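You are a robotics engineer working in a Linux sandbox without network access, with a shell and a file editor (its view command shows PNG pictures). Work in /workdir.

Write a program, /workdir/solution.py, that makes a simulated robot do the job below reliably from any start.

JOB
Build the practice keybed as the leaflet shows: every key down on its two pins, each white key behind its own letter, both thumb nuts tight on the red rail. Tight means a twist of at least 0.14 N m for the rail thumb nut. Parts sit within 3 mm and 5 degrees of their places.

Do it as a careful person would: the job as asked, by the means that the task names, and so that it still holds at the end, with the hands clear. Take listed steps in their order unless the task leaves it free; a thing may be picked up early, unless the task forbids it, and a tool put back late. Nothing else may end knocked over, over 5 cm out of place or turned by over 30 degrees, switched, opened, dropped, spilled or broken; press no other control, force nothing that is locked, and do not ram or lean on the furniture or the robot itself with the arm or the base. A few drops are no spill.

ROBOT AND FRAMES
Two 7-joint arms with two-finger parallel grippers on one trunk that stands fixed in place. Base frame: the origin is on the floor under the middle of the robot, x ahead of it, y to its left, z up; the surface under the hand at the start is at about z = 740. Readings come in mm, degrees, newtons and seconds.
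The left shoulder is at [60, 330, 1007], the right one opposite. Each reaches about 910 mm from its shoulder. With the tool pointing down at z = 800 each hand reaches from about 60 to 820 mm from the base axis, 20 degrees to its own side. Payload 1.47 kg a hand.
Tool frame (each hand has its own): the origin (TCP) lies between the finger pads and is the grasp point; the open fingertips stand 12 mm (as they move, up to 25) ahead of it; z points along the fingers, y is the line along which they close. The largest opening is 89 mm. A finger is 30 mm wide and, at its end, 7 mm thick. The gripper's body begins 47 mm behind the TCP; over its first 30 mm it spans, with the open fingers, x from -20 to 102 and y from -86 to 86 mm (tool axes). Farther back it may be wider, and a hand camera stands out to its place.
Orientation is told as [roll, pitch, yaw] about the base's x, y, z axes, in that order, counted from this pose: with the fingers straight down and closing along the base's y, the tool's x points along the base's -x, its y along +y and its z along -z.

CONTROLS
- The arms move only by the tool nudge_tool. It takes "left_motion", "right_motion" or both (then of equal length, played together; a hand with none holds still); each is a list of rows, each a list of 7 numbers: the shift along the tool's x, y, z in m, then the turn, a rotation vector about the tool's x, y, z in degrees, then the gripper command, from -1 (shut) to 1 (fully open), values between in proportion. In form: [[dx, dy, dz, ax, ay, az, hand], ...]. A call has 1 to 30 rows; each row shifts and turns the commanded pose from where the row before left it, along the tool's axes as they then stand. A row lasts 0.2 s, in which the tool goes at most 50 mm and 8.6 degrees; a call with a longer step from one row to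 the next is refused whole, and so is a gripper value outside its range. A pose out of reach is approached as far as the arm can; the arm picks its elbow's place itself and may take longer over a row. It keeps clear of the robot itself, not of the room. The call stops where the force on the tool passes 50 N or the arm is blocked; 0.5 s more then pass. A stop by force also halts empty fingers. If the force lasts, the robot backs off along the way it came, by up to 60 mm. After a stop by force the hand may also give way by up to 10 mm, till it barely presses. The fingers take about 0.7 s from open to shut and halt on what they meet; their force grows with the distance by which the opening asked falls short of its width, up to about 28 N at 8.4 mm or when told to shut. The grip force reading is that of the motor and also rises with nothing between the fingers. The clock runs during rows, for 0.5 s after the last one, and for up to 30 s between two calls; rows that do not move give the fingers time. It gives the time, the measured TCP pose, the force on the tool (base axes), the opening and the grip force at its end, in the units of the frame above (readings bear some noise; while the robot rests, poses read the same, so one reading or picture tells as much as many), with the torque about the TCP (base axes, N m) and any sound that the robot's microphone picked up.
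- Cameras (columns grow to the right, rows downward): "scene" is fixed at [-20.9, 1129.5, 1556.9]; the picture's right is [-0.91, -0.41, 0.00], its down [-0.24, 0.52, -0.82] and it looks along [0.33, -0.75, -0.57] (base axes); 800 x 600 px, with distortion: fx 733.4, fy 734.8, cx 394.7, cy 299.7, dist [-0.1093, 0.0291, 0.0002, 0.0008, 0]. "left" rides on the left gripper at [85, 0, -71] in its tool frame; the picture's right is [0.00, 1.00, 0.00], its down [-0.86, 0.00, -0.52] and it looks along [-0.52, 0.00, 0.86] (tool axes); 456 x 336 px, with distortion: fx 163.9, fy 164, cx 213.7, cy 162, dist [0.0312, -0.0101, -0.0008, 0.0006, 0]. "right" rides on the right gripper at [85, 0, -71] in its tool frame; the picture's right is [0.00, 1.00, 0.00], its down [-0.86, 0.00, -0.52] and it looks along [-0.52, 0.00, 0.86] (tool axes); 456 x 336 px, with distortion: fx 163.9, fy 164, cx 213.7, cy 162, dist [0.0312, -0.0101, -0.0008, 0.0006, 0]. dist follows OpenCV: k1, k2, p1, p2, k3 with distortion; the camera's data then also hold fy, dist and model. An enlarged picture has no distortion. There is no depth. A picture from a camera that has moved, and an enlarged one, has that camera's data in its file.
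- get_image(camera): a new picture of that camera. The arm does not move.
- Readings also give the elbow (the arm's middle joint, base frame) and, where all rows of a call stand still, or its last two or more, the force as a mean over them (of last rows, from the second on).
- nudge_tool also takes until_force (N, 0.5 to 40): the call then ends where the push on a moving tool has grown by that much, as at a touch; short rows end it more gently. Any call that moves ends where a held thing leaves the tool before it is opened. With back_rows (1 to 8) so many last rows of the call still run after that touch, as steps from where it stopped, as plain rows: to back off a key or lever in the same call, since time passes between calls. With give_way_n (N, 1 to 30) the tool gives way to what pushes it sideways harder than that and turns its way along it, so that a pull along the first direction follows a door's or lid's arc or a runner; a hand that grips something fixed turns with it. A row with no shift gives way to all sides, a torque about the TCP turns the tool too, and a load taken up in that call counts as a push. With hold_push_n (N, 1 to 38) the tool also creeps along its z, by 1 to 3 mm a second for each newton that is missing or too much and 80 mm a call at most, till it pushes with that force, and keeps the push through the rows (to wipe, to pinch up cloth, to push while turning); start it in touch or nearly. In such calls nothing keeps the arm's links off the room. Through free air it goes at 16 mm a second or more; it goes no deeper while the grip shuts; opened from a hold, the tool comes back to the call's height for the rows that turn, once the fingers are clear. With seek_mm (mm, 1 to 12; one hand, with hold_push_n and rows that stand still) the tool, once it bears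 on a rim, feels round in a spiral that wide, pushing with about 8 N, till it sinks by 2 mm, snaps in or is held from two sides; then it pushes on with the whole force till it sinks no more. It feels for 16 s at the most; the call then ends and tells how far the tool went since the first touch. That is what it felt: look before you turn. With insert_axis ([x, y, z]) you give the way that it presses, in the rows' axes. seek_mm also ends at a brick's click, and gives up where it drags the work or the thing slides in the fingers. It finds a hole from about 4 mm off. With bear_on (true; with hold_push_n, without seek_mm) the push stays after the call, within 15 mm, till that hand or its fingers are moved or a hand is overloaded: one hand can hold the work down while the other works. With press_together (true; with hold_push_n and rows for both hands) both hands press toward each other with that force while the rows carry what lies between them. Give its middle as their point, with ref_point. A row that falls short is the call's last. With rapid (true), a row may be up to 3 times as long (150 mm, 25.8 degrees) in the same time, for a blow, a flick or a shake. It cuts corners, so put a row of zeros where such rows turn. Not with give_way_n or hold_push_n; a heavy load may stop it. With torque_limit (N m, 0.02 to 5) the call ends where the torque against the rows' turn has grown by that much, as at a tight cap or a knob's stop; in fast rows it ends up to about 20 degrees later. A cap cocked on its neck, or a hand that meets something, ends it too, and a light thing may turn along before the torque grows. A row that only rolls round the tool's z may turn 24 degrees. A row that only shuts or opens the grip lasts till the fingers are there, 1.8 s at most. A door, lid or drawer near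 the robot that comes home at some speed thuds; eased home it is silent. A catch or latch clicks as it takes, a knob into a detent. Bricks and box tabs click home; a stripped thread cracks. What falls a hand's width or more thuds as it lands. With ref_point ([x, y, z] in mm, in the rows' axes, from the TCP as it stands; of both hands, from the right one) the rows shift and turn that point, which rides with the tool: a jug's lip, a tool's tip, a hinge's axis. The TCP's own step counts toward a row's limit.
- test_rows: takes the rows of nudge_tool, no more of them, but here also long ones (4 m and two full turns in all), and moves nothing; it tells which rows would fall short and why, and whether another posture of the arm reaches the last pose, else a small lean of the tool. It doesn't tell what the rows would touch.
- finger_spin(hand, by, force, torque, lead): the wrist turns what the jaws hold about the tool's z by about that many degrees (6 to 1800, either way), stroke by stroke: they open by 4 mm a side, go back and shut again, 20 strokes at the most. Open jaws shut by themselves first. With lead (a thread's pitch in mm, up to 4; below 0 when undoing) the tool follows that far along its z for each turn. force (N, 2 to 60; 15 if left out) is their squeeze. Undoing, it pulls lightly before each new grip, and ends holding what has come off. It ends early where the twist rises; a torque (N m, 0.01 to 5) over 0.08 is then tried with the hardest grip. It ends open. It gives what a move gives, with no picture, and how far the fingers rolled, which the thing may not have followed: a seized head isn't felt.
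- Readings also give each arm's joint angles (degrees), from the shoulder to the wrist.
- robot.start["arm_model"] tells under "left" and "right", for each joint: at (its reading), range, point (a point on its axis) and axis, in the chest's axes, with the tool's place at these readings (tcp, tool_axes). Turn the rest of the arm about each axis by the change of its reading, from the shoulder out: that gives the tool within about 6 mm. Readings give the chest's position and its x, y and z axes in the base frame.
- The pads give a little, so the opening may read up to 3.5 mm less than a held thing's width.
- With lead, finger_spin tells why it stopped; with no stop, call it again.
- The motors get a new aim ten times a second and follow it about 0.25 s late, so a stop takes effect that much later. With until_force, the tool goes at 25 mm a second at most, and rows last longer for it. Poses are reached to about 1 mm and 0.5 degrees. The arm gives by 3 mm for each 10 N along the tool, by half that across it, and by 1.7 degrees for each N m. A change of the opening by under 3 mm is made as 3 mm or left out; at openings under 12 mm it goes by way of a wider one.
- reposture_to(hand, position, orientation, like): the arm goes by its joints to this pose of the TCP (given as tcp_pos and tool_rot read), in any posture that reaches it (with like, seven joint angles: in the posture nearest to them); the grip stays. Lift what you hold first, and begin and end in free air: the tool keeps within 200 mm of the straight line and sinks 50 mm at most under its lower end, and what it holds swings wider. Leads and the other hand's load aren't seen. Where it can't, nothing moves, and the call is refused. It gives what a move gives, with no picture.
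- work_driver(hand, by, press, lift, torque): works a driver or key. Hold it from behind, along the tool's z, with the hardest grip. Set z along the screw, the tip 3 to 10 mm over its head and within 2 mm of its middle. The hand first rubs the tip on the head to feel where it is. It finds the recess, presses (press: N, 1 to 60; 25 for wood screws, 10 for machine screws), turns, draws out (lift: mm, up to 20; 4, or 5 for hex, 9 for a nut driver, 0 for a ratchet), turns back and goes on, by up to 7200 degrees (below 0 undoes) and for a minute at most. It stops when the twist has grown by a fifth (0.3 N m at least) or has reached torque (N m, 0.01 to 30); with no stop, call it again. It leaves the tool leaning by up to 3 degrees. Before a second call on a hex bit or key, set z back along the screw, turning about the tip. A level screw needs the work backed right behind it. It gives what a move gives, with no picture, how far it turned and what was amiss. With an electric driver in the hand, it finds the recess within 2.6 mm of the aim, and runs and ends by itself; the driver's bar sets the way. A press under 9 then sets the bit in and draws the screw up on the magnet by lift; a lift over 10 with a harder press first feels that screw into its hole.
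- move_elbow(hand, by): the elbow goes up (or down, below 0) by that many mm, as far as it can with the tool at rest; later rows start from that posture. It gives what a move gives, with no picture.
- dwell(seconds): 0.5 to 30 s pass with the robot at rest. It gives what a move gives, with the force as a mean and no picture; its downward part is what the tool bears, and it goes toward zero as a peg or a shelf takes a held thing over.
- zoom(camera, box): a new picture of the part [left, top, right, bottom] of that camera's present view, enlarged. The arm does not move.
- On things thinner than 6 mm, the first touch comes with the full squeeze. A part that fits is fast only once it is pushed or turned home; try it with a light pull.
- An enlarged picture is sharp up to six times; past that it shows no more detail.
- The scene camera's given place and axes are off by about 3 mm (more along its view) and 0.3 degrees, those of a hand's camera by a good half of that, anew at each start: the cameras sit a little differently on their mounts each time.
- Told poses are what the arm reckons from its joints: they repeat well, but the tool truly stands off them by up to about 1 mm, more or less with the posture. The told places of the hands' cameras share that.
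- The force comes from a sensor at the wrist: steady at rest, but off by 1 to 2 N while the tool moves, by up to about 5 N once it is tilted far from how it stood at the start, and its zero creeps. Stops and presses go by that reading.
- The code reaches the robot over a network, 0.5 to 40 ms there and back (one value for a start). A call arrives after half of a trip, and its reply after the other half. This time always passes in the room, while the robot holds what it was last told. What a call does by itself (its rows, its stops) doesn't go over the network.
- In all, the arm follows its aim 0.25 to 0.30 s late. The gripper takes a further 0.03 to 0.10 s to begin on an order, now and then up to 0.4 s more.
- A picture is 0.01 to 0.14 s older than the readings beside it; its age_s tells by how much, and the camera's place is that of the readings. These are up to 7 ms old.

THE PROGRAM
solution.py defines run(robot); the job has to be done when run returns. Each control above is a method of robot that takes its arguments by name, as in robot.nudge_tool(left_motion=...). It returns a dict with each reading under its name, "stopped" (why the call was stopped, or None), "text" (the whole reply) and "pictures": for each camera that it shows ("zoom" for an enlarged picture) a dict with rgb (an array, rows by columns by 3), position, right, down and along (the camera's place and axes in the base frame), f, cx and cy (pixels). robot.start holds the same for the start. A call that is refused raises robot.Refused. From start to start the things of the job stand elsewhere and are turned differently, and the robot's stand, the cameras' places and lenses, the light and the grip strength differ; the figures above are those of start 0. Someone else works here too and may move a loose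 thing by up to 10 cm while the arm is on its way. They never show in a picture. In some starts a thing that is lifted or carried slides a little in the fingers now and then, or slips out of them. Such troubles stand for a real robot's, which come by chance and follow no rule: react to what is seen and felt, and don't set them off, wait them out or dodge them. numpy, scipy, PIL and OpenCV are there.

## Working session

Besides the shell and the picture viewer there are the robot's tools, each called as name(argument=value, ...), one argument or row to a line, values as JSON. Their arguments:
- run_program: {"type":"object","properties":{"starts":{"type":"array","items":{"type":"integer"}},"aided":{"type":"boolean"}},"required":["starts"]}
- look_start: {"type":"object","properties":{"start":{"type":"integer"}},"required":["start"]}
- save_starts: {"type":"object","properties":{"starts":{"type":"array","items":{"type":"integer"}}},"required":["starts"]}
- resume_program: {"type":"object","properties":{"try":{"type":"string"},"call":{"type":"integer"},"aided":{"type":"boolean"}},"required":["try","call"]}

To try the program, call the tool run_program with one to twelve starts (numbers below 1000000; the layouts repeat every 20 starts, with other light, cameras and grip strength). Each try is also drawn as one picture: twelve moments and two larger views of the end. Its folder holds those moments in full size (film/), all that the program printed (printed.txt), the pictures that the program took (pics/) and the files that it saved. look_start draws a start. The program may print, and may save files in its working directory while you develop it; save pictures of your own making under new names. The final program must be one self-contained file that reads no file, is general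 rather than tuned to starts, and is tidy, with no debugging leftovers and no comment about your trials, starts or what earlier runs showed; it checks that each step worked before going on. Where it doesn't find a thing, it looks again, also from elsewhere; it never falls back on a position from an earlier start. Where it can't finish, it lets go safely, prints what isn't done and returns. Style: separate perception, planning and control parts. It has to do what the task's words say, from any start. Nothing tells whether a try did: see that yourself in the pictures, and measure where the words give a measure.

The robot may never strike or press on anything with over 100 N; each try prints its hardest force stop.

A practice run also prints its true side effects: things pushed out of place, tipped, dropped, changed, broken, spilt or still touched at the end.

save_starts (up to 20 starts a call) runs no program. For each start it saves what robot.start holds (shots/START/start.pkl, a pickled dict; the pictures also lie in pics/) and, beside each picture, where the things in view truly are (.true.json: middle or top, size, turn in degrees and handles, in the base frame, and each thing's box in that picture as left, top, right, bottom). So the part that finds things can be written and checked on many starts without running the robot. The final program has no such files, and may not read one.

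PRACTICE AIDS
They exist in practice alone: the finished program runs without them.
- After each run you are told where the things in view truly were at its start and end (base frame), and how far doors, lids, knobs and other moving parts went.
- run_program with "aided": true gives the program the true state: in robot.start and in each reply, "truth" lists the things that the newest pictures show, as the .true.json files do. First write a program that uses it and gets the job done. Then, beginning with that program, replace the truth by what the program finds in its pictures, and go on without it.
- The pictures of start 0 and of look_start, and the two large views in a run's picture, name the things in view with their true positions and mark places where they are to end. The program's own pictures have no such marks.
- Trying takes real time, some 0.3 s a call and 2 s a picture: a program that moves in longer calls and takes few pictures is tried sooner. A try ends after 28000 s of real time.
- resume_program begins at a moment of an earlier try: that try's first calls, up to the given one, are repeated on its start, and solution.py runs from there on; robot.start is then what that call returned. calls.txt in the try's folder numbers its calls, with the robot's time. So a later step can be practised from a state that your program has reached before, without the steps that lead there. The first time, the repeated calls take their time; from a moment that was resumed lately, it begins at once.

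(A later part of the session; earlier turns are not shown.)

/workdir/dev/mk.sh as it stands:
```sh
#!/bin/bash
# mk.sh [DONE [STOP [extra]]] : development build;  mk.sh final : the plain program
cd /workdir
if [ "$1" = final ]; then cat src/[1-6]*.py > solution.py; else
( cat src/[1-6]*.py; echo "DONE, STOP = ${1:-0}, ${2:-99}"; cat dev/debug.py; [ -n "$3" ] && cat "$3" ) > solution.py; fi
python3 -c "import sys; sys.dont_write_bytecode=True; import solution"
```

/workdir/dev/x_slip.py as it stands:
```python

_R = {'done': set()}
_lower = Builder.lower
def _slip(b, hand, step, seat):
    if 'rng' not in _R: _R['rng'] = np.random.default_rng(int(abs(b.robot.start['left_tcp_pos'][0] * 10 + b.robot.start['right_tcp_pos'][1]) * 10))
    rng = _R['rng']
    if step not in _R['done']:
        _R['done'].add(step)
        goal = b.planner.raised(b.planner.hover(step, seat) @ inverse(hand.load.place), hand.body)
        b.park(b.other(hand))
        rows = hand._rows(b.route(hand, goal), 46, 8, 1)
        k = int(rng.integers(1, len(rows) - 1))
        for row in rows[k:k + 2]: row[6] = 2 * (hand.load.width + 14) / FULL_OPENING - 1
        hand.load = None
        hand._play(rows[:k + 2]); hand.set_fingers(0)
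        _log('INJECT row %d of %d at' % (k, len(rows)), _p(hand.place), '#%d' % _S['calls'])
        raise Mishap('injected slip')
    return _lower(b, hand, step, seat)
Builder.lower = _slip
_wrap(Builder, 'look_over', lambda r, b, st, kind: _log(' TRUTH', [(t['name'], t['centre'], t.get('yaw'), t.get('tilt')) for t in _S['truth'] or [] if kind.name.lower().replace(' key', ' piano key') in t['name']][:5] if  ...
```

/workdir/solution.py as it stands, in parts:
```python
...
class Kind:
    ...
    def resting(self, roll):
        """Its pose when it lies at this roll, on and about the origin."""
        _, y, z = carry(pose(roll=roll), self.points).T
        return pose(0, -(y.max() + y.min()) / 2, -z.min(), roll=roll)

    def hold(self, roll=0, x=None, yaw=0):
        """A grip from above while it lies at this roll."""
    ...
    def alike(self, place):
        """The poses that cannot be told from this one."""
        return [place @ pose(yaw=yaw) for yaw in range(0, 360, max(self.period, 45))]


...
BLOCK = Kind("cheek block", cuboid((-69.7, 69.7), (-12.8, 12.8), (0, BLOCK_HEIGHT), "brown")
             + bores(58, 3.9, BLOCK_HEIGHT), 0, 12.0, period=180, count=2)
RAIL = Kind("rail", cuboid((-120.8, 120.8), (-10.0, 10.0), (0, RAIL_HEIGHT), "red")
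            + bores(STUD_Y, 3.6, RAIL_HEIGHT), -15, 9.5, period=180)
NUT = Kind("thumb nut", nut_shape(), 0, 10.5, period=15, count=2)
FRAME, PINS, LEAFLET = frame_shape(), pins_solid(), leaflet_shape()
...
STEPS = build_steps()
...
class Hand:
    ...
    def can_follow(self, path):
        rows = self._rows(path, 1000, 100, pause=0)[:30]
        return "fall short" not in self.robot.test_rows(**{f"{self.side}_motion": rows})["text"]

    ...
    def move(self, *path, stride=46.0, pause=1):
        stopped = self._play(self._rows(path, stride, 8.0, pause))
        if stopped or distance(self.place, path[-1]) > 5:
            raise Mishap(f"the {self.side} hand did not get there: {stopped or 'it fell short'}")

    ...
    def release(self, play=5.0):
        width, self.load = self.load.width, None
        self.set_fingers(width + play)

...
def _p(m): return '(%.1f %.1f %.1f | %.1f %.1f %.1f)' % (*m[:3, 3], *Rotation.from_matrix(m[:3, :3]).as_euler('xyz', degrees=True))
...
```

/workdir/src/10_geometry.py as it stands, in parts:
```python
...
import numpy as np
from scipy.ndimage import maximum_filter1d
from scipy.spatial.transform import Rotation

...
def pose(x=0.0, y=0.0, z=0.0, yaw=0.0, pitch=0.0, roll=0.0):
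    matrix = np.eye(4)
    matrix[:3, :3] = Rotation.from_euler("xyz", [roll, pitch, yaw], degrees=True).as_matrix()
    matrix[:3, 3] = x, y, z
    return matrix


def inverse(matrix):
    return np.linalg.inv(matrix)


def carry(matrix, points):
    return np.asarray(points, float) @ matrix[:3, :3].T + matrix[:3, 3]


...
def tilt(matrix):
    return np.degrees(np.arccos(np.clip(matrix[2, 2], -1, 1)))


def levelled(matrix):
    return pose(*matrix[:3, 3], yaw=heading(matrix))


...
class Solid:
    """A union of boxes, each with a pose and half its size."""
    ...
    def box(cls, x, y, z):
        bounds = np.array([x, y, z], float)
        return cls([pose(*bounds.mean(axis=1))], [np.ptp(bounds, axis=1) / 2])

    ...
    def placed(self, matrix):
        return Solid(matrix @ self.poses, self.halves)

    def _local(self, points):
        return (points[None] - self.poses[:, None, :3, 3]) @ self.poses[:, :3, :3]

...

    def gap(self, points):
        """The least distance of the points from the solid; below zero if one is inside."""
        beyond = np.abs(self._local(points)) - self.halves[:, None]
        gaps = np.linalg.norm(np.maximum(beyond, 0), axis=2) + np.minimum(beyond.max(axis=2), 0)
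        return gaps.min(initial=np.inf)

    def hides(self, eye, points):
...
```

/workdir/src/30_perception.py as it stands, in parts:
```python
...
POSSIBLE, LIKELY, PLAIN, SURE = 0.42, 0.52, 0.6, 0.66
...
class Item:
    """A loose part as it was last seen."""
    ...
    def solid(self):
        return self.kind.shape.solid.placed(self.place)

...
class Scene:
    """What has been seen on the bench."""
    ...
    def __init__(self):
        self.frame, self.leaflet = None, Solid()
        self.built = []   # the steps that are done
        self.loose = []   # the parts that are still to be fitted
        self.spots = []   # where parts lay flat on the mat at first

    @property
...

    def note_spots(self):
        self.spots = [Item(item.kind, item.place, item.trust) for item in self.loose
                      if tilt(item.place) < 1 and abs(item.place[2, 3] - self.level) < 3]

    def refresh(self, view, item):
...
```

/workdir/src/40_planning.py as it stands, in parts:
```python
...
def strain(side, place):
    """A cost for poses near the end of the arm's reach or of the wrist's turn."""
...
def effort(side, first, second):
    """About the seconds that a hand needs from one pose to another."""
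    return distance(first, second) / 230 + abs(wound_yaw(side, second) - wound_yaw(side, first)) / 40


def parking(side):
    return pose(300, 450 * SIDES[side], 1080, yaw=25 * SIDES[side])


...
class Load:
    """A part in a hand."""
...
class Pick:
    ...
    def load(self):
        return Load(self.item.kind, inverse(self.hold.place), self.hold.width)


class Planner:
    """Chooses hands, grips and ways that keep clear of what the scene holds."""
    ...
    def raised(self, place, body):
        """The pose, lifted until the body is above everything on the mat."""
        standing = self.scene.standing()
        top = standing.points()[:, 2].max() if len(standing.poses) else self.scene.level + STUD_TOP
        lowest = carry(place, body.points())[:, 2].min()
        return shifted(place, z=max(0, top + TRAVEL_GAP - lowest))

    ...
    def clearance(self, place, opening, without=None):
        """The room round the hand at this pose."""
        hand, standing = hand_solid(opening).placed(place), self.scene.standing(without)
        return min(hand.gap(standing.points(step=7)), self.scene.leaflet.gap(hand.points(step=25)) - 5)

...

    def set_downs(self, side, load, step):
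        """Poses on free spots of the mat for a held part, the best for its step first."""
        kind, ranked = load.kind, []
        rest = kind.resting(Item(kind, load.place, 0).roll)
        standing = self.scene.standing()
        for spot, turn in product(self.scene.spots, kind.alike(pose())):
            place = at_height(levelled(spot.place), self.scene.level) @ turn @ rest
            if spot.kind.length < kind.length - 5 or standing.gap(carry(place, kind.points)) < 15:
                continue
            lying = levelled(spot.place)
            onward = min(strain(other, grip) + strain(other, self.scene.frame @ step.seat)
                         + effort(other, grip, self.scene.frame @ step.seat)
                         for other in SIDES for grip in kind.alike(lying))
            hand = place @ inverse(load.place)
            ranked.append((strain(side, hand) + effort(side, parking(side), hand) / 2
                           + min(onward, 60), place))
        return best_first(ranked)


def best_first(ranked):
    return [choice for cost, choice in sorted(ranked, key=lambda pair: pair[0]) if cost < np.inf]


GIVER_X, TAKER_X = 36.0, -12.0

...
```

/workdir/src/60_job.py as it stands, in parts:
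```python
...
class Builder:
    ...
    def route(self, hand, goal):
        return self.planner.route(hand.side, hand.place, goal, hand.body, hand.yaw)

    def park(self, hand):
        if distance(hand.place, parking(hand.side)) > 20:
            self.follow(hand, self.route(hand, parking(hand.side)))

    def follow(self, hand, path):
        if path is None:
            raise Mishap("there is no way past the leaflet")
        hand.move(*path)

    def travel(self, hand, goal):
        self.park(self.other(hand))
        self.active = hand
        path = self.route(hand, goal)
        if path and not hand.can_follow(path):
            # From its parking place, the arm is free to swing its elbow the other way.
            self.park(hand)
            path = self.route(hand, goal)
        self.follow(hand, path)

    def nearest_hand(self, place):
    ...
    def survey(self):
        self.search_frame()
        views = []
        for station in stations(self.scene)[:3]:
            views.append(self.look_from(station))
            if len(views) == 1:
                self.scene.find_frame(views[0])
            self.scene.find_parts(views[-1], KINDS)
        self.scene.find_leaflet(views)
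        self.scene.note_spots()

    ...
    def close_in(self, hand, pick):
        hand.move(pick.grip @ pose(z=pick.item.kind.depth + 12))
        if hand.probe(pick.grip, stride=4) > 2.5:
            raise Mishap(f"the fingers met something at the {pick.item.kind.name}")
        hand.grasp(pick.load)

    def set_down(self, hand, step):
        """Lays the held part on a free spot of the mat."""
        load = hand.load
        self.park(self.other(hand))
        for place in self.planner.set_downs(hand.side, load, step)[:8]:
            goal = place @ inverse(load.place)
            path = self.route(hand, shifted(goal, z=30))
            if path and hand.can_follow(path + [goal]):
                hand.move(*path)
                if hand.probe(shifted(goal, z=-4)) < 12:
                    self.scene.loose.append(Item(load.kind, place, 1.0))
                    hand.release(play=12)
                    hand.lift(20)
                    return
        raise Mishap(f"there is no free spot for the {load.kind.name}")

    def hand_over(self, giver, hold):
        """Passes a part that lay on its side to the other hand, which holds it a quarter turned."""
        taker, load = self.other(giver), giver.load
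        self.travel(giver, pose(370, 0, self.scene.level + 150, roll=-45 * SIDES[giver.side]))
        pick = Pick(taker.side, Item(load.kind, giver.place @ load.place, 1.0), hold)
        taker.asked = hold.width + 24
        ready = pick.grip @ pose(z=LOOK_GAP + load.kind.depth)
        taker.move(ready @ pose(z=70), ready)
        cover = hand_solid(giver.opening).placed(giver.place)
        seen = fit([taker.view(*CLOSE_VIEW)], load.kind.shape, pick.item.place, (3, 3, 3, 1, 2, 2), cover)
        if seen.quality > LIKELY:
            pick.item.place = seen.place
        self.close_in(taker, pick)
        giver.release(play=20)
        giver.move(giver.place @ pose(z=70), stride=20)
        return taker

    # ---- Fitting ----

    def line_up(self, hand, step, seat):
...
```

```bash
cd /workdir && for s in 1 2; do echo "### $s"; awk '/== low C/{f=1} f' runs/020_start$s/log.txt | cut -c1-260 | head -32; done
```

```text
### 1
  25.3 == low C key  (call 30, real 54)
  32.6  pick left direct (407.0 313.4 781.5 | -0.0 0.0 -3.6) open 31
  35.5  v7 item True 0.99 (411.0 307.3 751.8 | 0.0 0.1 -3.6) from (410.7 308.5 751.5 | -0.0 0.0 -3.6)
  39.0  probe left 0.0 (407.3 312.4 781.3 | 0.3 -0.1 -3.9) [-0.3, 0.0, -0.2] #38
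  40.2  grasp 12.7 of 12.9 [0.5, -0.1, 1.3] #39
  44.6 INJECT row 3 of 10 at (452.7 253.9 864.5 | 0.4 0.1 -2.2) #42
  44.6 MISHAP injected slip #42
  46.2  v8 item True 1.00 (411.3 251.9 751.7 | 0.0 0.0 0.4) from (411.2 252.7 751.5 | -0.0 0.0 0.4)
  46.2  v8 item True 0.97 (410.1 420.0 752.1 | 0.0 -0.0 1.4) from (409.9 420.5 751.6 | 0.0 0.0 1.4)
  46.2  v8 item True 0.93 (410.8 363.8 751.7 | 0.0 -0.0 2.8) from (410.6 364.4 751.5 | 0.0 -0.0 2.6)
  46.2  v8 item True 0.83 (584.2 365.2 751.6 | 0.0 0.0 -0.4) from (583.4 365.7 751.5 | 0.0 0.0 -0.7)
  46.2  v8 parts False  missing ['low C key']
  46.2  v8 strays 0.94 (414.1 314.5 766.7 | -88.7 1.6 -5.3)
  70.8  v9 strays 0.87 (414.7 315.0 763.0 | -90.0 -0.0 -5.7)
  70.8  TRUTH 
  70.8 == low C key  (call 54, real 155)
  70.8  pick left HANDOVER (451.4 320.4 779.4 | -0.0 0.0 174.3) open 36
  99.1  v10 item True 0.82 (413.6 314.9 762.9 | -90.0 -0.0 -5.7) from (414.7 315.0 763.0 | -90.0 -0.0 -5.7)
 103.0  probe left 0.0 (450.3 320.3 779.1 | 0.1 -0.1 174.4) [-0.2, -0.1, -0.1] #61
 104.2  grasp 18.1 of 18.0 [-0.6, -0.1, -0.1] #62
 119.1  probe left 0.0 (417.7 -25.6 904.5 | 44.7 -0.4 0.1) [0.0, -0.2, -0.3] #70
 120.3  grasp 22.4 of 22.3 [0.2, -1.3, -0.2] #71
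 126.1 MISHAP there is no free spot for the low C key #74
 126.1 MISHAP there is no free spot for the low C key #74
 126.1 MISHAP there is no free spot for the low C key #74
 126.1 MISHAP there is no free spot for the low C key #74
 126.1 MISHAP there is no free spot for the low C key #74
 126.1 MISHAP there is no free spot for the low C key #74
 126.1 MISHAP there is no free spot for the low C key #74
 126.1 MISHAP the low C key could not be fitted #74
 126.1 MISHAP there is no free spot for the low C key #74
 136.3  probe left 54.2 (418.3 -23.2 805.7 | 44.6 -0.5 0.1) [-0.4, -0.2, -0.3] #76
### 2
  25.8 == low C key  (call 30, real 55)
  32.9  pick left direct (324.4 314.3 782.3 | -0.0 0.0 -6.1) open 31
  35.5  v7 item True 0.98 (329.0 309.0 752.1 | 0.0 0.1 -6.1) from (327.9 309.2 752.3 | -0.0 0.0 -6.1)
  39.1  probe left 0.0 (326.0 313.8 782.3 | 0.1 -0.1 -6.3) [-0.2, 0.2, -0.1] #38
  40.2  grasp 12.7 of 12.9 [-0.1, 0.1, -0.2] #39
  46.5 INJECT row 6 of 10 at (434.6 162.3 864.3 | -0.2 0.3 -1.9) #42
  46.5 MISHAP injected slip #42
  48.1  v8 item True 0.98 (326.9 253.0 752.4 | 0.1 0.0 -2.1) from (326.9 252.9 752.3 | 0.1 0.0 -2.1)
  48.1  v8 item True 0.95 (501.9 302.4 752.3 | 0.0 0.0 -6.1) from (500.7 303.0 752.2 | -0.0 0.0 -6.1)
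  48.1  v8 item True 0.86 (503.9 358.4 752.3 | 0.0 0.0 -3.0) from (502.7 358.8 752.2 | 0.0 0.0 -3.3)
  48.1  v8 item True 0.89 (499.9 246.5 752.3 | 0.0 0.0 -1.0) from (498.7 247.1 752.3 | 0.0 0.0 -1.3)
  48.1  v8 parts False  missing ['low C key']
  48.1  v8 strays 0.92 (399.4 220.6 766.4 | -89.1 1.2 -5.3)
  67.8  v9 strays 0.87 (400.0 221.5 763.7 | -90.0 -0.0 -5.6)
  67.8  TRUTH 
  67.8 == low C key  (call 54, real 144)
  67.8  pick left RELAY (418.8 228.7 780.1 | 0.0 -0.0 -5.6) open 25
  88.2  v10 item True 0.85 (400.2 221.3 763.7 | -90.0 0.1 -5.6) from (400.0 221.5 763.7 | -90.0 -0.0 -5.6)
  92.0  probe left 0.0 (418.7 228.8 780.1 | 0.2 0.1 -5.6) [-0.1, 0.0, -0.1] #61
  93.0  grasp 18.1 of 18.0 [0.0, 0.0, 0.4] #62
 100.8  probe left 4.7 (345.8 307.0 780.4 | 0.1 0.0 -6.1) [-0.1, 0.1, 0.8] #66
 103.4 == low C key  (call 68, real 187)
 103.4  pick left HANDOVER (363.7 305.4 779.8 | 0.0 0.0 173.9) open 36
 111.2  v11 item True 0.84 (324.7 300.7 763.4 | -90.0 -0.0 -6.2) from (327.0 300.3 763.4 | -90.0 0.0 -6.1)
 115.1  probe left 0.0 (362.1 305.4 779.7 | 0.1 -0.1 174.0) [0.2, 0.2, 0.1] #76
 116.3  grasp 18.1 of 18.0 [0.3, 0.2, 0.3] #77
 131.2  probe left 0.0 (417.3 -25.3 904.0 | 45.4 0.1 0.3) [0.5, -0.3, 0.0] #85
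 132.3  grasp 22.4 of 22.3 [1.1, -1.7, 0.4] #86
 138.0   #90 test_rows ['right hand would fall short: row 2, 3, 4, 5, 6 (row 2: joint 1 at its end (1 is at the shoulder); short by 79.0 mm and 42.0 degrees; another posture of the arm reaches the last pose)']
 138.0 MISHAP there is no free spot for the low C key #90
 138.0   #91 test_rows ['right hand would fall short: row 2, 3, 4, 5, 6 (row 2: joint 1 at its end (1 is at the shoulder); short by 79.0 mm and 42.0 degrees; another posture of the arm reaches the last pose)']
 138.0 MISHAP there is no free spot for the low C key #91
```

View /workdir/runs/020_start2/film.png

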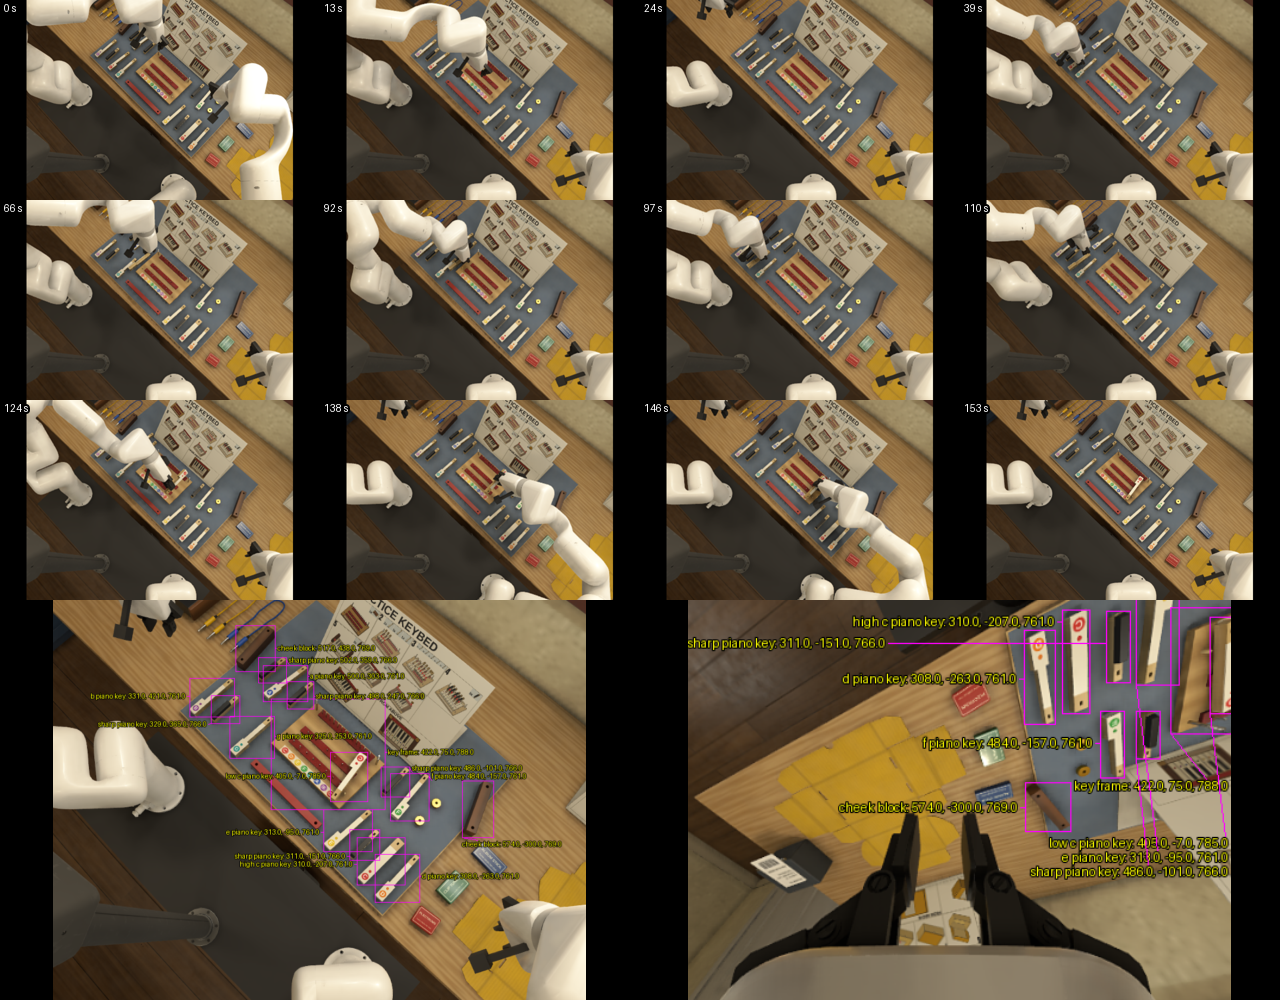

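```bash
cd /workdir && python3 - <<'E'
def sub(p, old, new):
    s=open(p).read(); assert s.count(old)==1, (p, old, s.count(old)); open(p,'w').write(s.replace(old,new))
G,P,L,J='src/10_geometry.py','src/30_perception.py','src/40_planning.py','src/60_job.py'
sub(G,'''from scipy.ndimage import maximum_filter1d
''','''from scipy.ndimage import maximum_filter1d, minimum_filter1d
from scipy.spatial import Delaunay
''')
sub(G,'''    def gap(self, points):
        """The least distance of the points from the solid; below zero if one is inside."""
        beyond = np.abs(self._local(points)) - self.halves[:, None]
        gaps = np.linalg.norm(np.maximum(beyond, 0), axis=2) + np.minimum(beyond.max(axis=2), 0)
        return gaps.min(initial=np.inf)
''','''    def gaps(self, points):
        """The distance of each point from the solid; below zero if it is inside."""
        beyond = np.abs(self._local(points)) - self.halves[:, None]
        gaps = np.linalg.norm(np.maximum(beyond, 0), axis=2) + np.minimum(beyond.max(axis=2), 0)
        return gaps.min(axis=0, initial=np.inf)

    def gap(self, points):
        return self.gaps(points).min(initial=np.inf)
''')
sub(P,'''        self.spots = []   # where parts lay flat on the mat at first
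''','''        self.mat = None   # the region that is known to be mat
''')
sub(P,'''    def note_spots(self):
        self.spots = [Item(item.kind, item.place, item.trust) for item in self.loose
                      if tilt(item.place) < 1 and abs(item.place[2, 3] - self.level) < 3]
''','''    def note_mat(self):
        """Takes all that lies between the frame and the flat parts round it to be mat."""
        points = [carry(self.frame, FRAME.solid.points())]
        for item in self.loose:
            if item.trust > SURE and tilt(item.place) < 1 and abs(item.place[2, 3] - self.level) < 3:
                end = np.array([item.kind.length / 2 - 5, 0, 0])
                points.append(carry(item.place, [end, -end]))
        self.mat = Delaunay(np.vstack(points)[:, :2])
''')
s=open(L).read()
a=s.index('    def set_downs('); b=s.index('def best_first')
s=s[:a]+'''    def free_places(self, kind):
        """Places on the mat, along or across the frame, each with the room round its middle line."""
        cell, frame, standing = 4, levelled(self.scene.frame), self.scene.standing()
        grid = np.stack(np.meshgrid(range(-200, 200, cell), range(-440, 440, cell), 8, indexing="ij"), -1)
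        rows = carry(frame, grid[:, :, 0])
        room = np.array([standing.gaps(row) * (self.scene.mat.find_simplex(row[:, :2]) >= 0) for row in rows])
        for axis, yaw in enumerate((0, 90)):
            lane = minimum_filter1d(room, max(1, int((kind.length - 20) / cell)), axis)
            while lane.max() > 21:
                i, j = np.unravel_index(lane.argmax(), lane.shape)
                yield frame @ pose(*grid[i, j, 0, :2], yaw=yaw), lane[i, j]
                cv2.circle(lane, (int(j), int(i)), 12, 0, -1)

    def set_downs(self, side, load, step):
        """Poses on the mat for a held part, the best for its step first."""
        kind, seat, ranked = load.kind, self.scene.seat(step), []
        rest = kind.resting(Item(kind, load.place, 0).roll)
        for (spot, room), turn in product(self.free_places(kind), (0, 180)):
            lying = spot @ pose(yaw=turn)
            onward = min(strain(other, grip) + strain(other, seat) + effort(other, grip, seat)
                         for other in SIDES for grip in kind.alike(lying))
            hand = lying @ rest @ inverse(load.place)
            if strain(side, hand) < np.inf and self.clearance(hand, load.width + 12) > 0.5:
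                ranked.append((strain(side, hand) + effort(side, parking(side), hand) / 2
                               + min(onward, 60) + max(0, 40 - room) / 3, lying @ rest))
        return best_first(ranked)


'''+s[b:]
s=s.replace('GIVER_X, TAKER_X = 36.0, -12.0','GIVER_X, TAKER_X = 36.0, -28.0')
open(L,'w').write(s)
sub(J,'self.scene.note_spots()','self.scene.note_mat()')
sub(J,'''    def travel(self, hand, goal):
        self.park(self.other(hand))
        self.active = hand
        path = self.route(hand, goal)
        if path and not hand.can_follow(path):
            # From its parking place, the arm is free to swing its elbow the other way.
            self.park(hand)
            path = self.route(hand, goal)
        self.follow(hand, path)
''','''    def make_way_for(self, hand):
        self.park(self.other(hand))
        self.active = hand

    def draw_in(self, hand):
        """Comes near the shoulder, where the arm is free to swing its elbow either way."""
        near = pose(380, 150 * SIDES[hand.side], self.scene.level + 110)
        self.follow(hand, self.route(hand, self.planner.raised(near, hand.body)))

    def travel(self, hand, goal):
        self.make_way_for(hand)
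        path = self.route(hand, goal)
        if path and not hand.can_follow(path):
            self.draw_in(hand)
            path = self.route(hand, goal)
        self.follow(hand, path)
''')
sub(J,'''        load = hand.load
        self.park(self.other(hand))
        for place''','''        load = hand.load
        self.make_way_for(hand)
        self.draw_in(hand)
        for place''')
sub(J,'''        self.close_in(taker, pick)
        giver.release(play=20)
''','''        try:
            self.close_in(taker, pick)
        except Mishap:
            taker.move(ready @ pose(z=70))
            raise
        giver.release(play=20)
''')
E
cat > /tmp/f1.py <<'E'
import sys, time; sys.dont_write_bytecode=True; sys.path.insert(0,'/workdir')
import os; os.chdir('/tmp')
from solution import *
import solution as S
sc=Scene(); sc.frame=pose(515,78,752)
pl=[(1,415,-265),(2,413,-97),(3,587,-151),(4,410,251),(5,583,309),(6,409,419),(7,414,-209),(8,583,253),(8,409,363),(8,582,365),(8,414,-153),(8,586,-95),(13,582,421),(0,410,307)]
sc.loose=[Item(STEPS[i].kind,pose(x,y,752),1) for i,x,y in pl]+[Item(RAIL,pose(365,78,752,yaw=90),1),Item(NUT,pose(587,-207,752),1),Item(NUT,pose(540,-207,752),1),Item(BLOCK,pose(671,-263,752,yaw=17),1)]
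sc.note_mat(); sc.loose=[i for i in sc.loose if i.kind is not STEPS[0].kind]
sc.leaflet=LEAFLET.solid.placed(sc.frame@pose(x=131))
p=Planner(sc); k=STEPS[0].kind
t=time.time(); print([(S._p(a),round(b)) for a,b in p.free_places(k)], time.time()-t)
h=k.hold(0,-28,180)
for side in SIDES:
    t=time.time(); print(side,[S._p(a) for a in p.set_downs(side,Load(k,inverse(h.place),h.width),STEPS[0])], time.time()-t)
E
dev/mk.sh 0 16 dev/x_slip.py && python3 /tmp/f1.py
```

```text
[('(407.0 310.0 752.0 | 0.0 0.0 0.0)', 47), ('(699.0 -194.0 752.0 | 0.0 0.0 0.0)', 41), ('(467.0 -70.0 752.0 | 0.0 0.0 0.0)', 24), ('(711.0 -114.0 752.0 | 0.0 0.0 0.0)', 23), ('(563.0 -242.0 752.0 | 0.0 0.0 0.0)', 22), ('(643.0 -174.0 752.0 | 0.0 0.0 0.0)', 22), ('(687.0 42.0 752.0 | 0.0 0.0 90.0)', 88), ('(679.0 90.0 752.0 | 0.0 0.0 90.0)', 80), ('(675.0 138.0 752.0 | 0.0 0.0 90.0)', 70), ('(695.0 -10.0 752.0 | 0.0 0.0 90.0)', 66), ('(707.0 -126.0 752.0 | 0.0 0.0 90.0)', 50), ('(699.0 -58.0 752.0 | 0.0 0.0 90.0)', 47), ('(647.0 14.0 752.0 | 0.0 0.0 90.0)', 45), ('(639.0 62.0 752.0 | 0.0 0.0 90.0)', 40), ('(667.0 186.0 752.0 | 0.0 0.0 90.0)', 38), ('(635.0 110.0 752.0 | 0.0 0.0 90.0)', 36), ('(403.0 2.0 752.0 | 0.0 0.0 90.0)', 28), ('(627.0 158.0 752.0 | 0.0 0.0 90.0)', 28), ('(403.0 54.0 752.0 | 0.0 0.0 90.0)', 28), ('(403.0 106.0 752.0 | 0.0 0.0 90.0)', 28), ('(403.0 158.0 752.0 | 0.0 0.0 90.0)', 28), ('(655.0 -38.0 752.0 | 0.0 0.0 90.0)', 23)] 0.2500300407409668
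left ['(407.0 310.0 752.0 | 0.0 0.0 0.0)', '(407.0 310.0 752.0 | 0.0 0.0 180.0)'] 1.1902387142181396
right [] 1.093249797821045
```

```bash
cd /workdir && python3 - <<'E'
L,J='src/40_planning.py','src/60_job.py'
s=open(L).read()
a=s.index('    def free_places('); b=s.index('def best_first')
s=s[:a]+'''    def free_places(self, kind):
        """Places on the mat, along or across the frame, where there is room for a part of that kind."""
        cell, frame = 4, levelled(self.scene.frame)
        standing = self.scene.standing() + Solid.box((100, 300), (-220, 220), (0, 20)).placed(frame)
        grid = np.stack(np.meshgrid(range(-200, 200, cell), range(-440, 440, cell), 8, indexing="ij"), -1)
        room = np.array([standing.gaps(row) * (self.scene.mat.find_simplex(row[:, :2]) >= 0)
                         for row in carry(frame, grid[:, :, 0])])
        for axis, yaw in enumerate((0, 90)):
            lane = minimum_filter1d(room, max(1, int((kind.length - 20) / cell)), axis)
            while lane.max() > 21:
                i, j = np.unravel_index(lane.argmax(), lane.shape)
                place = frame @ pose(*grid[i, j, 0, :2], yaw=yaw)
                yield from (place @ pose(y=y) for y in ((0,) if lane[i, j] > 35 else (0, -3, 3)))
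                cv2.circle(lane, (int(j), int(i)), 15, 0, -1)

    def set_downs(self, side, load, step):
        """Poses on the mat for a held part, the best for its step first."""
        kind, seat, ranked = load.kind, self.scene.seat(step), []
        roll = Item(kind, load.place, 0).roll
        rest, hold = kind.resting(roll), kind.hold(roll)
        for spot, turn in product(self.free_places(kind), (0, 180)):
            lying = spot @ pose(yaw=turn)
            hand = lying @ rest @ inverse(load.place)
            onward = min(strain(other, grip) + strain(other, seat) + effort(other, grip, seat)
                         for other in SIDES for grip in kind.alike(lying))
            cost = strain(side, hand) + effort(side, parking(side), hand) / 2 + min(onward, 60)
            if cost < np.inf:
                room = min(self.clearance(hand, load.width + 8),
                           self.clearance(lying @ rest @ hold.place, hold.width + 8))
                if room > 0.5:
                    ranked.append((cost + 2 * max(0, 8 - room), lying @ rest))
        return best_first(ranked)


'''+s[b:]
open(L,'w').write(s)
s=open(J).read(); s=s.replace('hand.release(play=12)','hand.release(play=8)'); open(J,'w').write(s)
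E
sed -i 's/print(\[(S._p(a),round(b)) for a,b in p.free_places(k)\]/print(len([a for a in p.free_places(k)])/' /tmp/f1.py
dev/mk.sh 0 16 dev/x_slip.py && python3 /tmp/f1.py
```

```text
17 0.34678101539611816
left ['(407.0 310.0 752.0 | 0.0 0.0 0.0)', '(407.0 310.0 752.0 | 0.0 0.0 180.0)', '(400.0 130.0 752.0 | 0.0 0.0 -90.0)', '(400.0 66.0 752.0 | 0.0 0.0 -90.0)', '(400.0 2.0 752.0 | 0.0 0.0 -90.0)', '(400.0 2.0 752.0 | 0.0 0.0 90.0)', '(400.0 66.0 752.0 | 0.0 0.0 90.0)'] 2.133815050125122
right ['(400.0 130.0 752.0 | 0.0 0.0 90.0)', '(400.0 66.0 752.0 | 0.0 0.0 90.0)', '(400.0 2.0 752.0 | 0.0 0.0 90.0)', '(400.0 130.0 752.0 | 0.0 0.0 -90.0)', '(400.0 66.0 752.0 | 0.0 0.0 -90.0)', '(400.0 2.0 752.0 | 0.0 0.0 -90.0)'] 2.8513076305389404
```

```bash
cd /workdir && python3 - <<'E'
L='src/40_planning.py'
s=open(L).read()
s=s.replace("self.scene.standing() + Solid.box((100, 300), (-220, 220), (0, 20)).placed(frame)","self.scene.standing() + self.scene.leaflet")
s=s.replace("range(-200, 200, cell), range(-440, 440, cell)","range(-200, 160, cell), range(-440, 440, cell)")
open(L,'w').write(s)
E
dev/mk.sh 0 16 dev/x_slip.py && python3 /tmp/f1.py
```

```text
28 0.25942492485046387
left ['(407.0 310.0 752.0 | 0.0 0.0 0.0)', '(407.0 310.0 752.0 | 0.0 0.0 180.0)', '(400.0 130.0 752.0 | 0.0 0.0 -90.0)', '(400.0 66.0 752.0 | 0.0 0.0 -90.0)', '(400.0 2.0 752.0 | 0.0 0.0 -90.0)', '(400.0 2.0 752.0 | 0.0 0.0 90.0)', '(400.0 66.0 752.0 | 0.0 0.0 90.0)'] 3.336150884628296
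right ['(400.0 130.0 752.0 | 0.0 0.0 90.0)', '(400.0 66.0 752.0 | 0.0 0.0 90.0)', '(400.0 2.0 752.0 | 0.0 0.0 90.0)', '(400.0 130.0 752.0 | 0.0 0.0 -90.0)', '(400.0 66.0 752.0 | 0.0 0.0 -90.0)', '(400.0 2.0 752.0 | 0.0 0.0 -90.0)'] 3.4950149059295654
```

run_program(
  starts=[1,2],
  aided=true,
)

```text
start 1: the program ran to its end; ended at 159 s after 85 calls; force stops 0; side effects: kb low c on the floor; picture: runs/021_start1/film.png
truly, at the start (base frame, mm): key frame middle [515.0, 78.0, 788.0], turned -90.0 degrees; low c piano key middle [410.0, 307.0, 761.0], turned -94.0 degrees; d piano key middle [415.0, -265.0, 761.0], turned -89.0 degrees; e piano key middle [413.0, -97.0, 761.0], turned -93.0 degrees; f piano key middle [587.0, -151.0, 761.0], turned -86.0 degrees; g piano key middle [410.0, 251.0, 761.0], turned -90.0 degrees; a piano key middle [583.0, 309.0, 761.0], turned -94.0 degrees; b piano key middle [409.0, 419.0, 761.0], turned -89.0 degrees; high c piano key middle [414.0, -209.0, 761.0], turned -91.0 degrees; sharp piano key middle [583.0, 253.0, 766.0], turned -89.0 degrees; sharp piano key middle [409.0, 363.0, 766.0], turned -88.0 degrees; sharp piano key middle [582.0, 365.0, 766.0], turned -91.0 degrees; sharp piano key middle [414.0, -153.0, 766.0], turned -90.0 degrees; sharp piano key middle [586.0, -95.0, 766.0], turned -89.0 degrees; cheek block middle [582.0, 421.0, 769.0], turned -90.0 degrees; cheek block middle [671.0, -263.0, 769.0], turned 107.0 degrees
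truly, at the end (base frame, mm): key frame middle [515.0, 78.0, 788.0], turned -90.0 degrees; low c piano key middle [171.0, -182.0, 41.0], turned 134.0 degrees; d piano key middle [415.0, -265.0, 761.0], turned -89.0 degrees; e piano key middle [413.0, -97.0, 761.0], turned -93.0 degrees; f piano key middle [587.0, -151.0, 761.0], turned -86.0 degrees; g piano key middle [410.0, 251.0, 761.0], turned -90.0 degrees; a piano key middle [583.0, 309.0, 761.0], turned -94.0 degrees; b piano key middle [409.0, 419.0, 761.0], turned -89.0 degrees; high c piano key middle [414.0, -209.0, 761.0], turned -91.0 degrees; sharp piano key middle [583.0, 253.0, 766.0], turned -89.0 degrees; sharp piano key middle [409.0, 363.0, 766.0], turned -88.0 degrees; sharp piano key middle [582.0, 365.0, 766.0], turned -91.0 degrees; sharp piano key middle [414.0, -153.0, 766.0], turned -90.0 degrees; sharp piano key middle [586.0, -95.0, 766.0], turned -89.0 degrees; cheek block middle [582.0, 421.0, 769.0], turned -90.0 degrees; cheek block middle [671.0, -263.0, 769.0], turned 107.0 degrees
low C key: injected slip
low C key: there is no free spot for the low C key
low C key: there is no free spot for the low C key
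low C key: there is no free spot for the low C key
low C key: there is no free spot for the low C key
low C key: there is no free spot for the low C key
low C key: there is no free spot for the low C key
low C key: there is no free spot for the low C key
Stopped: the low C key could not be fitted
Not done: low C key, D key, E key, F key, G key, A key, B key, high C key, C sharp, D sharp, F sharp, G sharp, A sharp, left cheek block, right cheek block, rail

start 2: the program ran to its end; ended at 112 s after 91 calls; force stops 0; side effects: none; picture: runs/021_start2/film.png
truly, at the start (base frame, mm): key frame middle [422.0, 75.0, 788.0], turned -92.0 degrees; low c piano key middle [327.0, 309.0, 761.0], turned -96.0 degrees; d piano key middle [308.0, -263.0, 761.0], turned -91.0 degrees; e piano key middle [313.0, -95.0, 761.0], turned -95.0 degrees; f piano key middle [484.0, -157.0, 761.0], turned -88.0 degrees; g piano key middle [325.0, 253.0, 761.0], turned -92.0 degrees; a piano key middle [500.0, 303.0, 761.0], turned -96.0 degrees; b piano key middle [331.0, 421.0, 761.0], turned -91.0 degrees; high c piano key middle [310.0, -207.0, 761.0], turned -93.0 degrees; sharp piano key middle [498.0, 247.0, 766.0], turned -91.0 degrees; sharp piano key middle [329.0, 365.0, 766.0], turned -90.0 degrees; sharp piano key middle [502.0, 359.0, 766.0], turned -93.0 degrees; sharp piano key middle [311.0, -151.0, 766.0], turned -92.0 degrees; sharp piano key middle [486.0, -101.0, 766.0], turned -91.0 degrees; cheek block middle [517.0, 438.0, 769.0], turned 97.0 degrees; cheek block middle [574.0, -300.0, 769.0], turned -71.0 degrees
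truly, at the end (base frame, mm): key frame middle [422.0, 75.0, 788.0], turned -92.0 degrees; low c piano key middle [399.0, 221.0, 761.0], turned -101.0 degrees; d piano key middle [308.0, -263.0, 761.0], turned -91.0 degrees; e piano key middle [313.0, -95.0, 761.0], turned -95.0 degrees; f piano key middle [484.0, -157.0, 761.0], turned -88.0 degrees; g piano key middle [325.0, 253.0, 761.0], turned -92.0 degrees; a piano key middle [500.0, 303.0, 761.0], turned -96.0 degrees; b piano key middle [331.0, 421.0, 761.0], turned -91.0 degrees; high c piano key middle [310.0, -207.0, 761.0], turned -93.0 degrees; sharp piano key middle [498.0, 247.0, 766.0], turned -91.0 degrees; sharp piano key middle [329.0, 365.0, 766.0], turned -90.0 degrees; sharp piano key middle [502.0, 359.0, 766.0], turned -93.0 degrees; sharp piano key middle [311.0, -151.0, 766.0], turned -92.0 degrees; sharp piano key middle [486.0, -101.0, 766.0], turned -91.0 degrees; cheek block middle [517.0, 438.0, 769.0], turned 97.0 degrees; cheek block middle [574.0, -300.0, 769.0], turned -71.0 degrees
low C key: injected slip
low C key: no hand gets at the low C key
low C key: no hand gets at the low C key
low C key: no hand gets at the low C key
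low C key: no hand gets at the low C key
low C key: no hand gets at the low C key
low C key: no hand gets at the low C key
low C key: no hand gets at the low C key
Stopped: the low C key could not be fitted
Not done: low C key, D key, E key, F key, G key, A key, B key, high C key, C sharp, D sharp, F sharp, G sharp, A sharp, left cheek block, right cheek block, rail
```

```bash
cd /workdir && for s in 1 2; do echo "### $s"; awk '/INJECT/{f=1} f' runs/021_start$s/log.txt | grep -v "item True" | cut -c1-260 | head -22; tail -3 runs/021_start$s/log.txt | cut -c1-200; done
```

```text
### 1
  44.8 INJECT row 3 of 10 at (453.0 253.3 863.5 | -0.0 0.1 -2.2) #42
  44.8 MISHAP injected slip #42
  46.4  v8 parts False  missing ['low C key']
  46.4  v8 strays 0.94 (411.6 309.3 766.4 | -88.7 1.6 -5.9)
  67.8  v9 strays 0.87 (411.5 309.5 766.1 | -88.9 1.7 -6.0)
  67.8  TRUTH 
  67.8 == low C key  (call 54, real 143)
  67.8  pick left HANDOVER (448.7 314.3 781.5 | -1.1 -1.7 174.0) open 36
  93.9  probe left 0.0 (448.2 314.7 779.5 | -0.1 0.1 173.9) [-0.5, -0.2, 0.1] #61
  95.1  grasp 18.1 of 18.0 [-0.5, 0.0, -0.2] #62
 110.0  probe left 0.0 (436.5 -25.6 906.6 | 45.0 -0.1 0.3) [-0.5, -0.2, -0.1] #70
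 111.2  grasp 22.4 of 22.3 [0.6, -1.7, -0.5] #71
 119.2 MISHAP there is no free spot for the low C key #75
 123.2 MISHAP there is no free spot for the low C key #76
 127.4 MISHAP there is no free spot for the low C key #77
 131.7 MISHAP there is no free spot for the low C key #78
 135.4 MISHAP there is no free spot for the low C key #79
 139.4 MISHAP there is no free spot for the low C key #80
 143.2 MISHAP there is no free spot for the low C key #81
 143.2 MISHAP the low C key could not be fitted #81
 146.8 MISHAP there is no free spot for the low C key #82
 154.8  probe left 59.4 (380.0 -149.4 811.1 | -0.0 -0.3 0.4) [0.1, -0.3, 0.8] #83
 154.8  probe left 59.4 (380.0 -149.4 811.1 | -0.0 -0.3 0.4) [0.1, -0.3, 0.8] #83
 159.2   #85 nudge_tool ['heard: thud']
 159.2 end, real 279 {'nudge_tool': (42, 137), 'zoom': (32, 35), 'test_rows': (11, 33)}
### 2
  46.3 INJECT row 6 of 10 at (433.5 161.3 863.9 | 0.0 0.0 -2.0) #42
  46.3 MISHAP injected slip #42
  47.9  v8 parts False low C key 0.98 (400.4 220.9 752.6 | 0.1 -0.0 -11.6) missing []
  47.9  TRUTH 
  47.9 == low C key  (call 48, real 88)
  47.9 MISHAP no hand gets at the low C key #48
  53.4  v9 parts False low C key 0.98 (400.5 221.0 752.2 | 0.1 0.0 -11.5) missing []
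  53.4  TRUTH 
  53.4 == low C key  (call 54, real 100)
  53.4 MISHAP no hand gets at the low C key #54
  59.5  v10 parts False low C key 0.96 (400.6 220.9 752.3 | 0.1 0.0 -11.6) missing []
  59.5  TRUTH 
  59.5 == low C key  (call 60, real 113)
  59.5 MISHAP no hand gets at the low C key #60
  64.7  v11 parts False low C key 0.95 (400.5 220.7 752.3 | 0.0 0.0 -11.5) missing []
  64.7  TRUTH 
  64.7 == low C key  (call 66, real 124)
  64.7 MISHAP no hand gets at the low C key #66
  69.2  v12 parts False low C key 0.92 (400.6 220.5 752.3 | 0.0 -0.0 -11.6) missing []
  69.2  TRUTH 
  69.2 == low C key  (call 72, real 134)
  69.2 MISHAP no hand gets at the low C key #72
 104.5 MISHAP no hand gets at the low C key #90
 104.5 MISHAP the low C key could not be fitted #90
 111.8 end, real 211 {'nudge_tool': (25, 60), 'zoom': (52, 47), 'test_rows': (14, 37)}
```

```bash
cd /workdir && head -12 runs/021_start1/log.txt | cut -c1-250; python3 - <<'E'
import cv2
im=cv2.imread('/workdir/runs/021_start1/v/004.png'); print(im.shape); cv2.imwrite('/tmp/x.png', im)
E
```

```text
   0.8 calib left True [ 0.18 -0.87  1.79]
   1.7 calib right True [ 2.12 -0.32 -0.87]
   5.2  v3 frame True (515.6 79.4 751.3 | 0.2 -0.0 0.4) q0.71 s1.00
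   8.0  v4 frame True (515.5 79.1 751.7 | 0.1 -0.0 0.4) q0.83 s1.00
   8.0  v4 parts False sharp 0.78 (584.2 -91.1 757.1 | -0.8 -0.3 1.5); sharp 0.78 (584.8 253.7 751.8 | 0.0 0.0 2.2) missing ['low C key', 'D key', 'B key', 'high C key', 'sharp', 'cheek block', 'thumb nut']
  15.7  v5 parts False sharp 0.78 (584.2 -91.1 757.1 | -0.8 -0.3 1.5); sharp 0.57 (722.9 129.3 751.7 | -0.0 -0.0 114.0); thumb nut 0.54 (781.2 732.8 751.6 | 0.0 -0.0 -0.0) missing ['D key', 'high C key', 'sharp', 'cheek block', 'thumb nut']
  24.6  v6 parts False  missing []
  24.6 leaflet (210.8 1.0 127.7 | -0.0 26.9 0.2) q0.85 s0.33
  24.6 == low C key  (call 30, real 55)
  32.7  pick left direct (407.0 313.5 781.7 | -0.0 0.0 -3.6) open 31
  35.5  v7 item True 0.99 (410.9 307.3 751.9 | 0.0 0.1 -3.6) from (410.7 308.5 751.7 | -0.0 0.0 -3.6)
  39.2  probe left 0.0 (407.8 311.9 781.6 | 0.0 0.1 -4.0) [-0.2, -0.2, -0.2] #38
(380, 472, 3)
```

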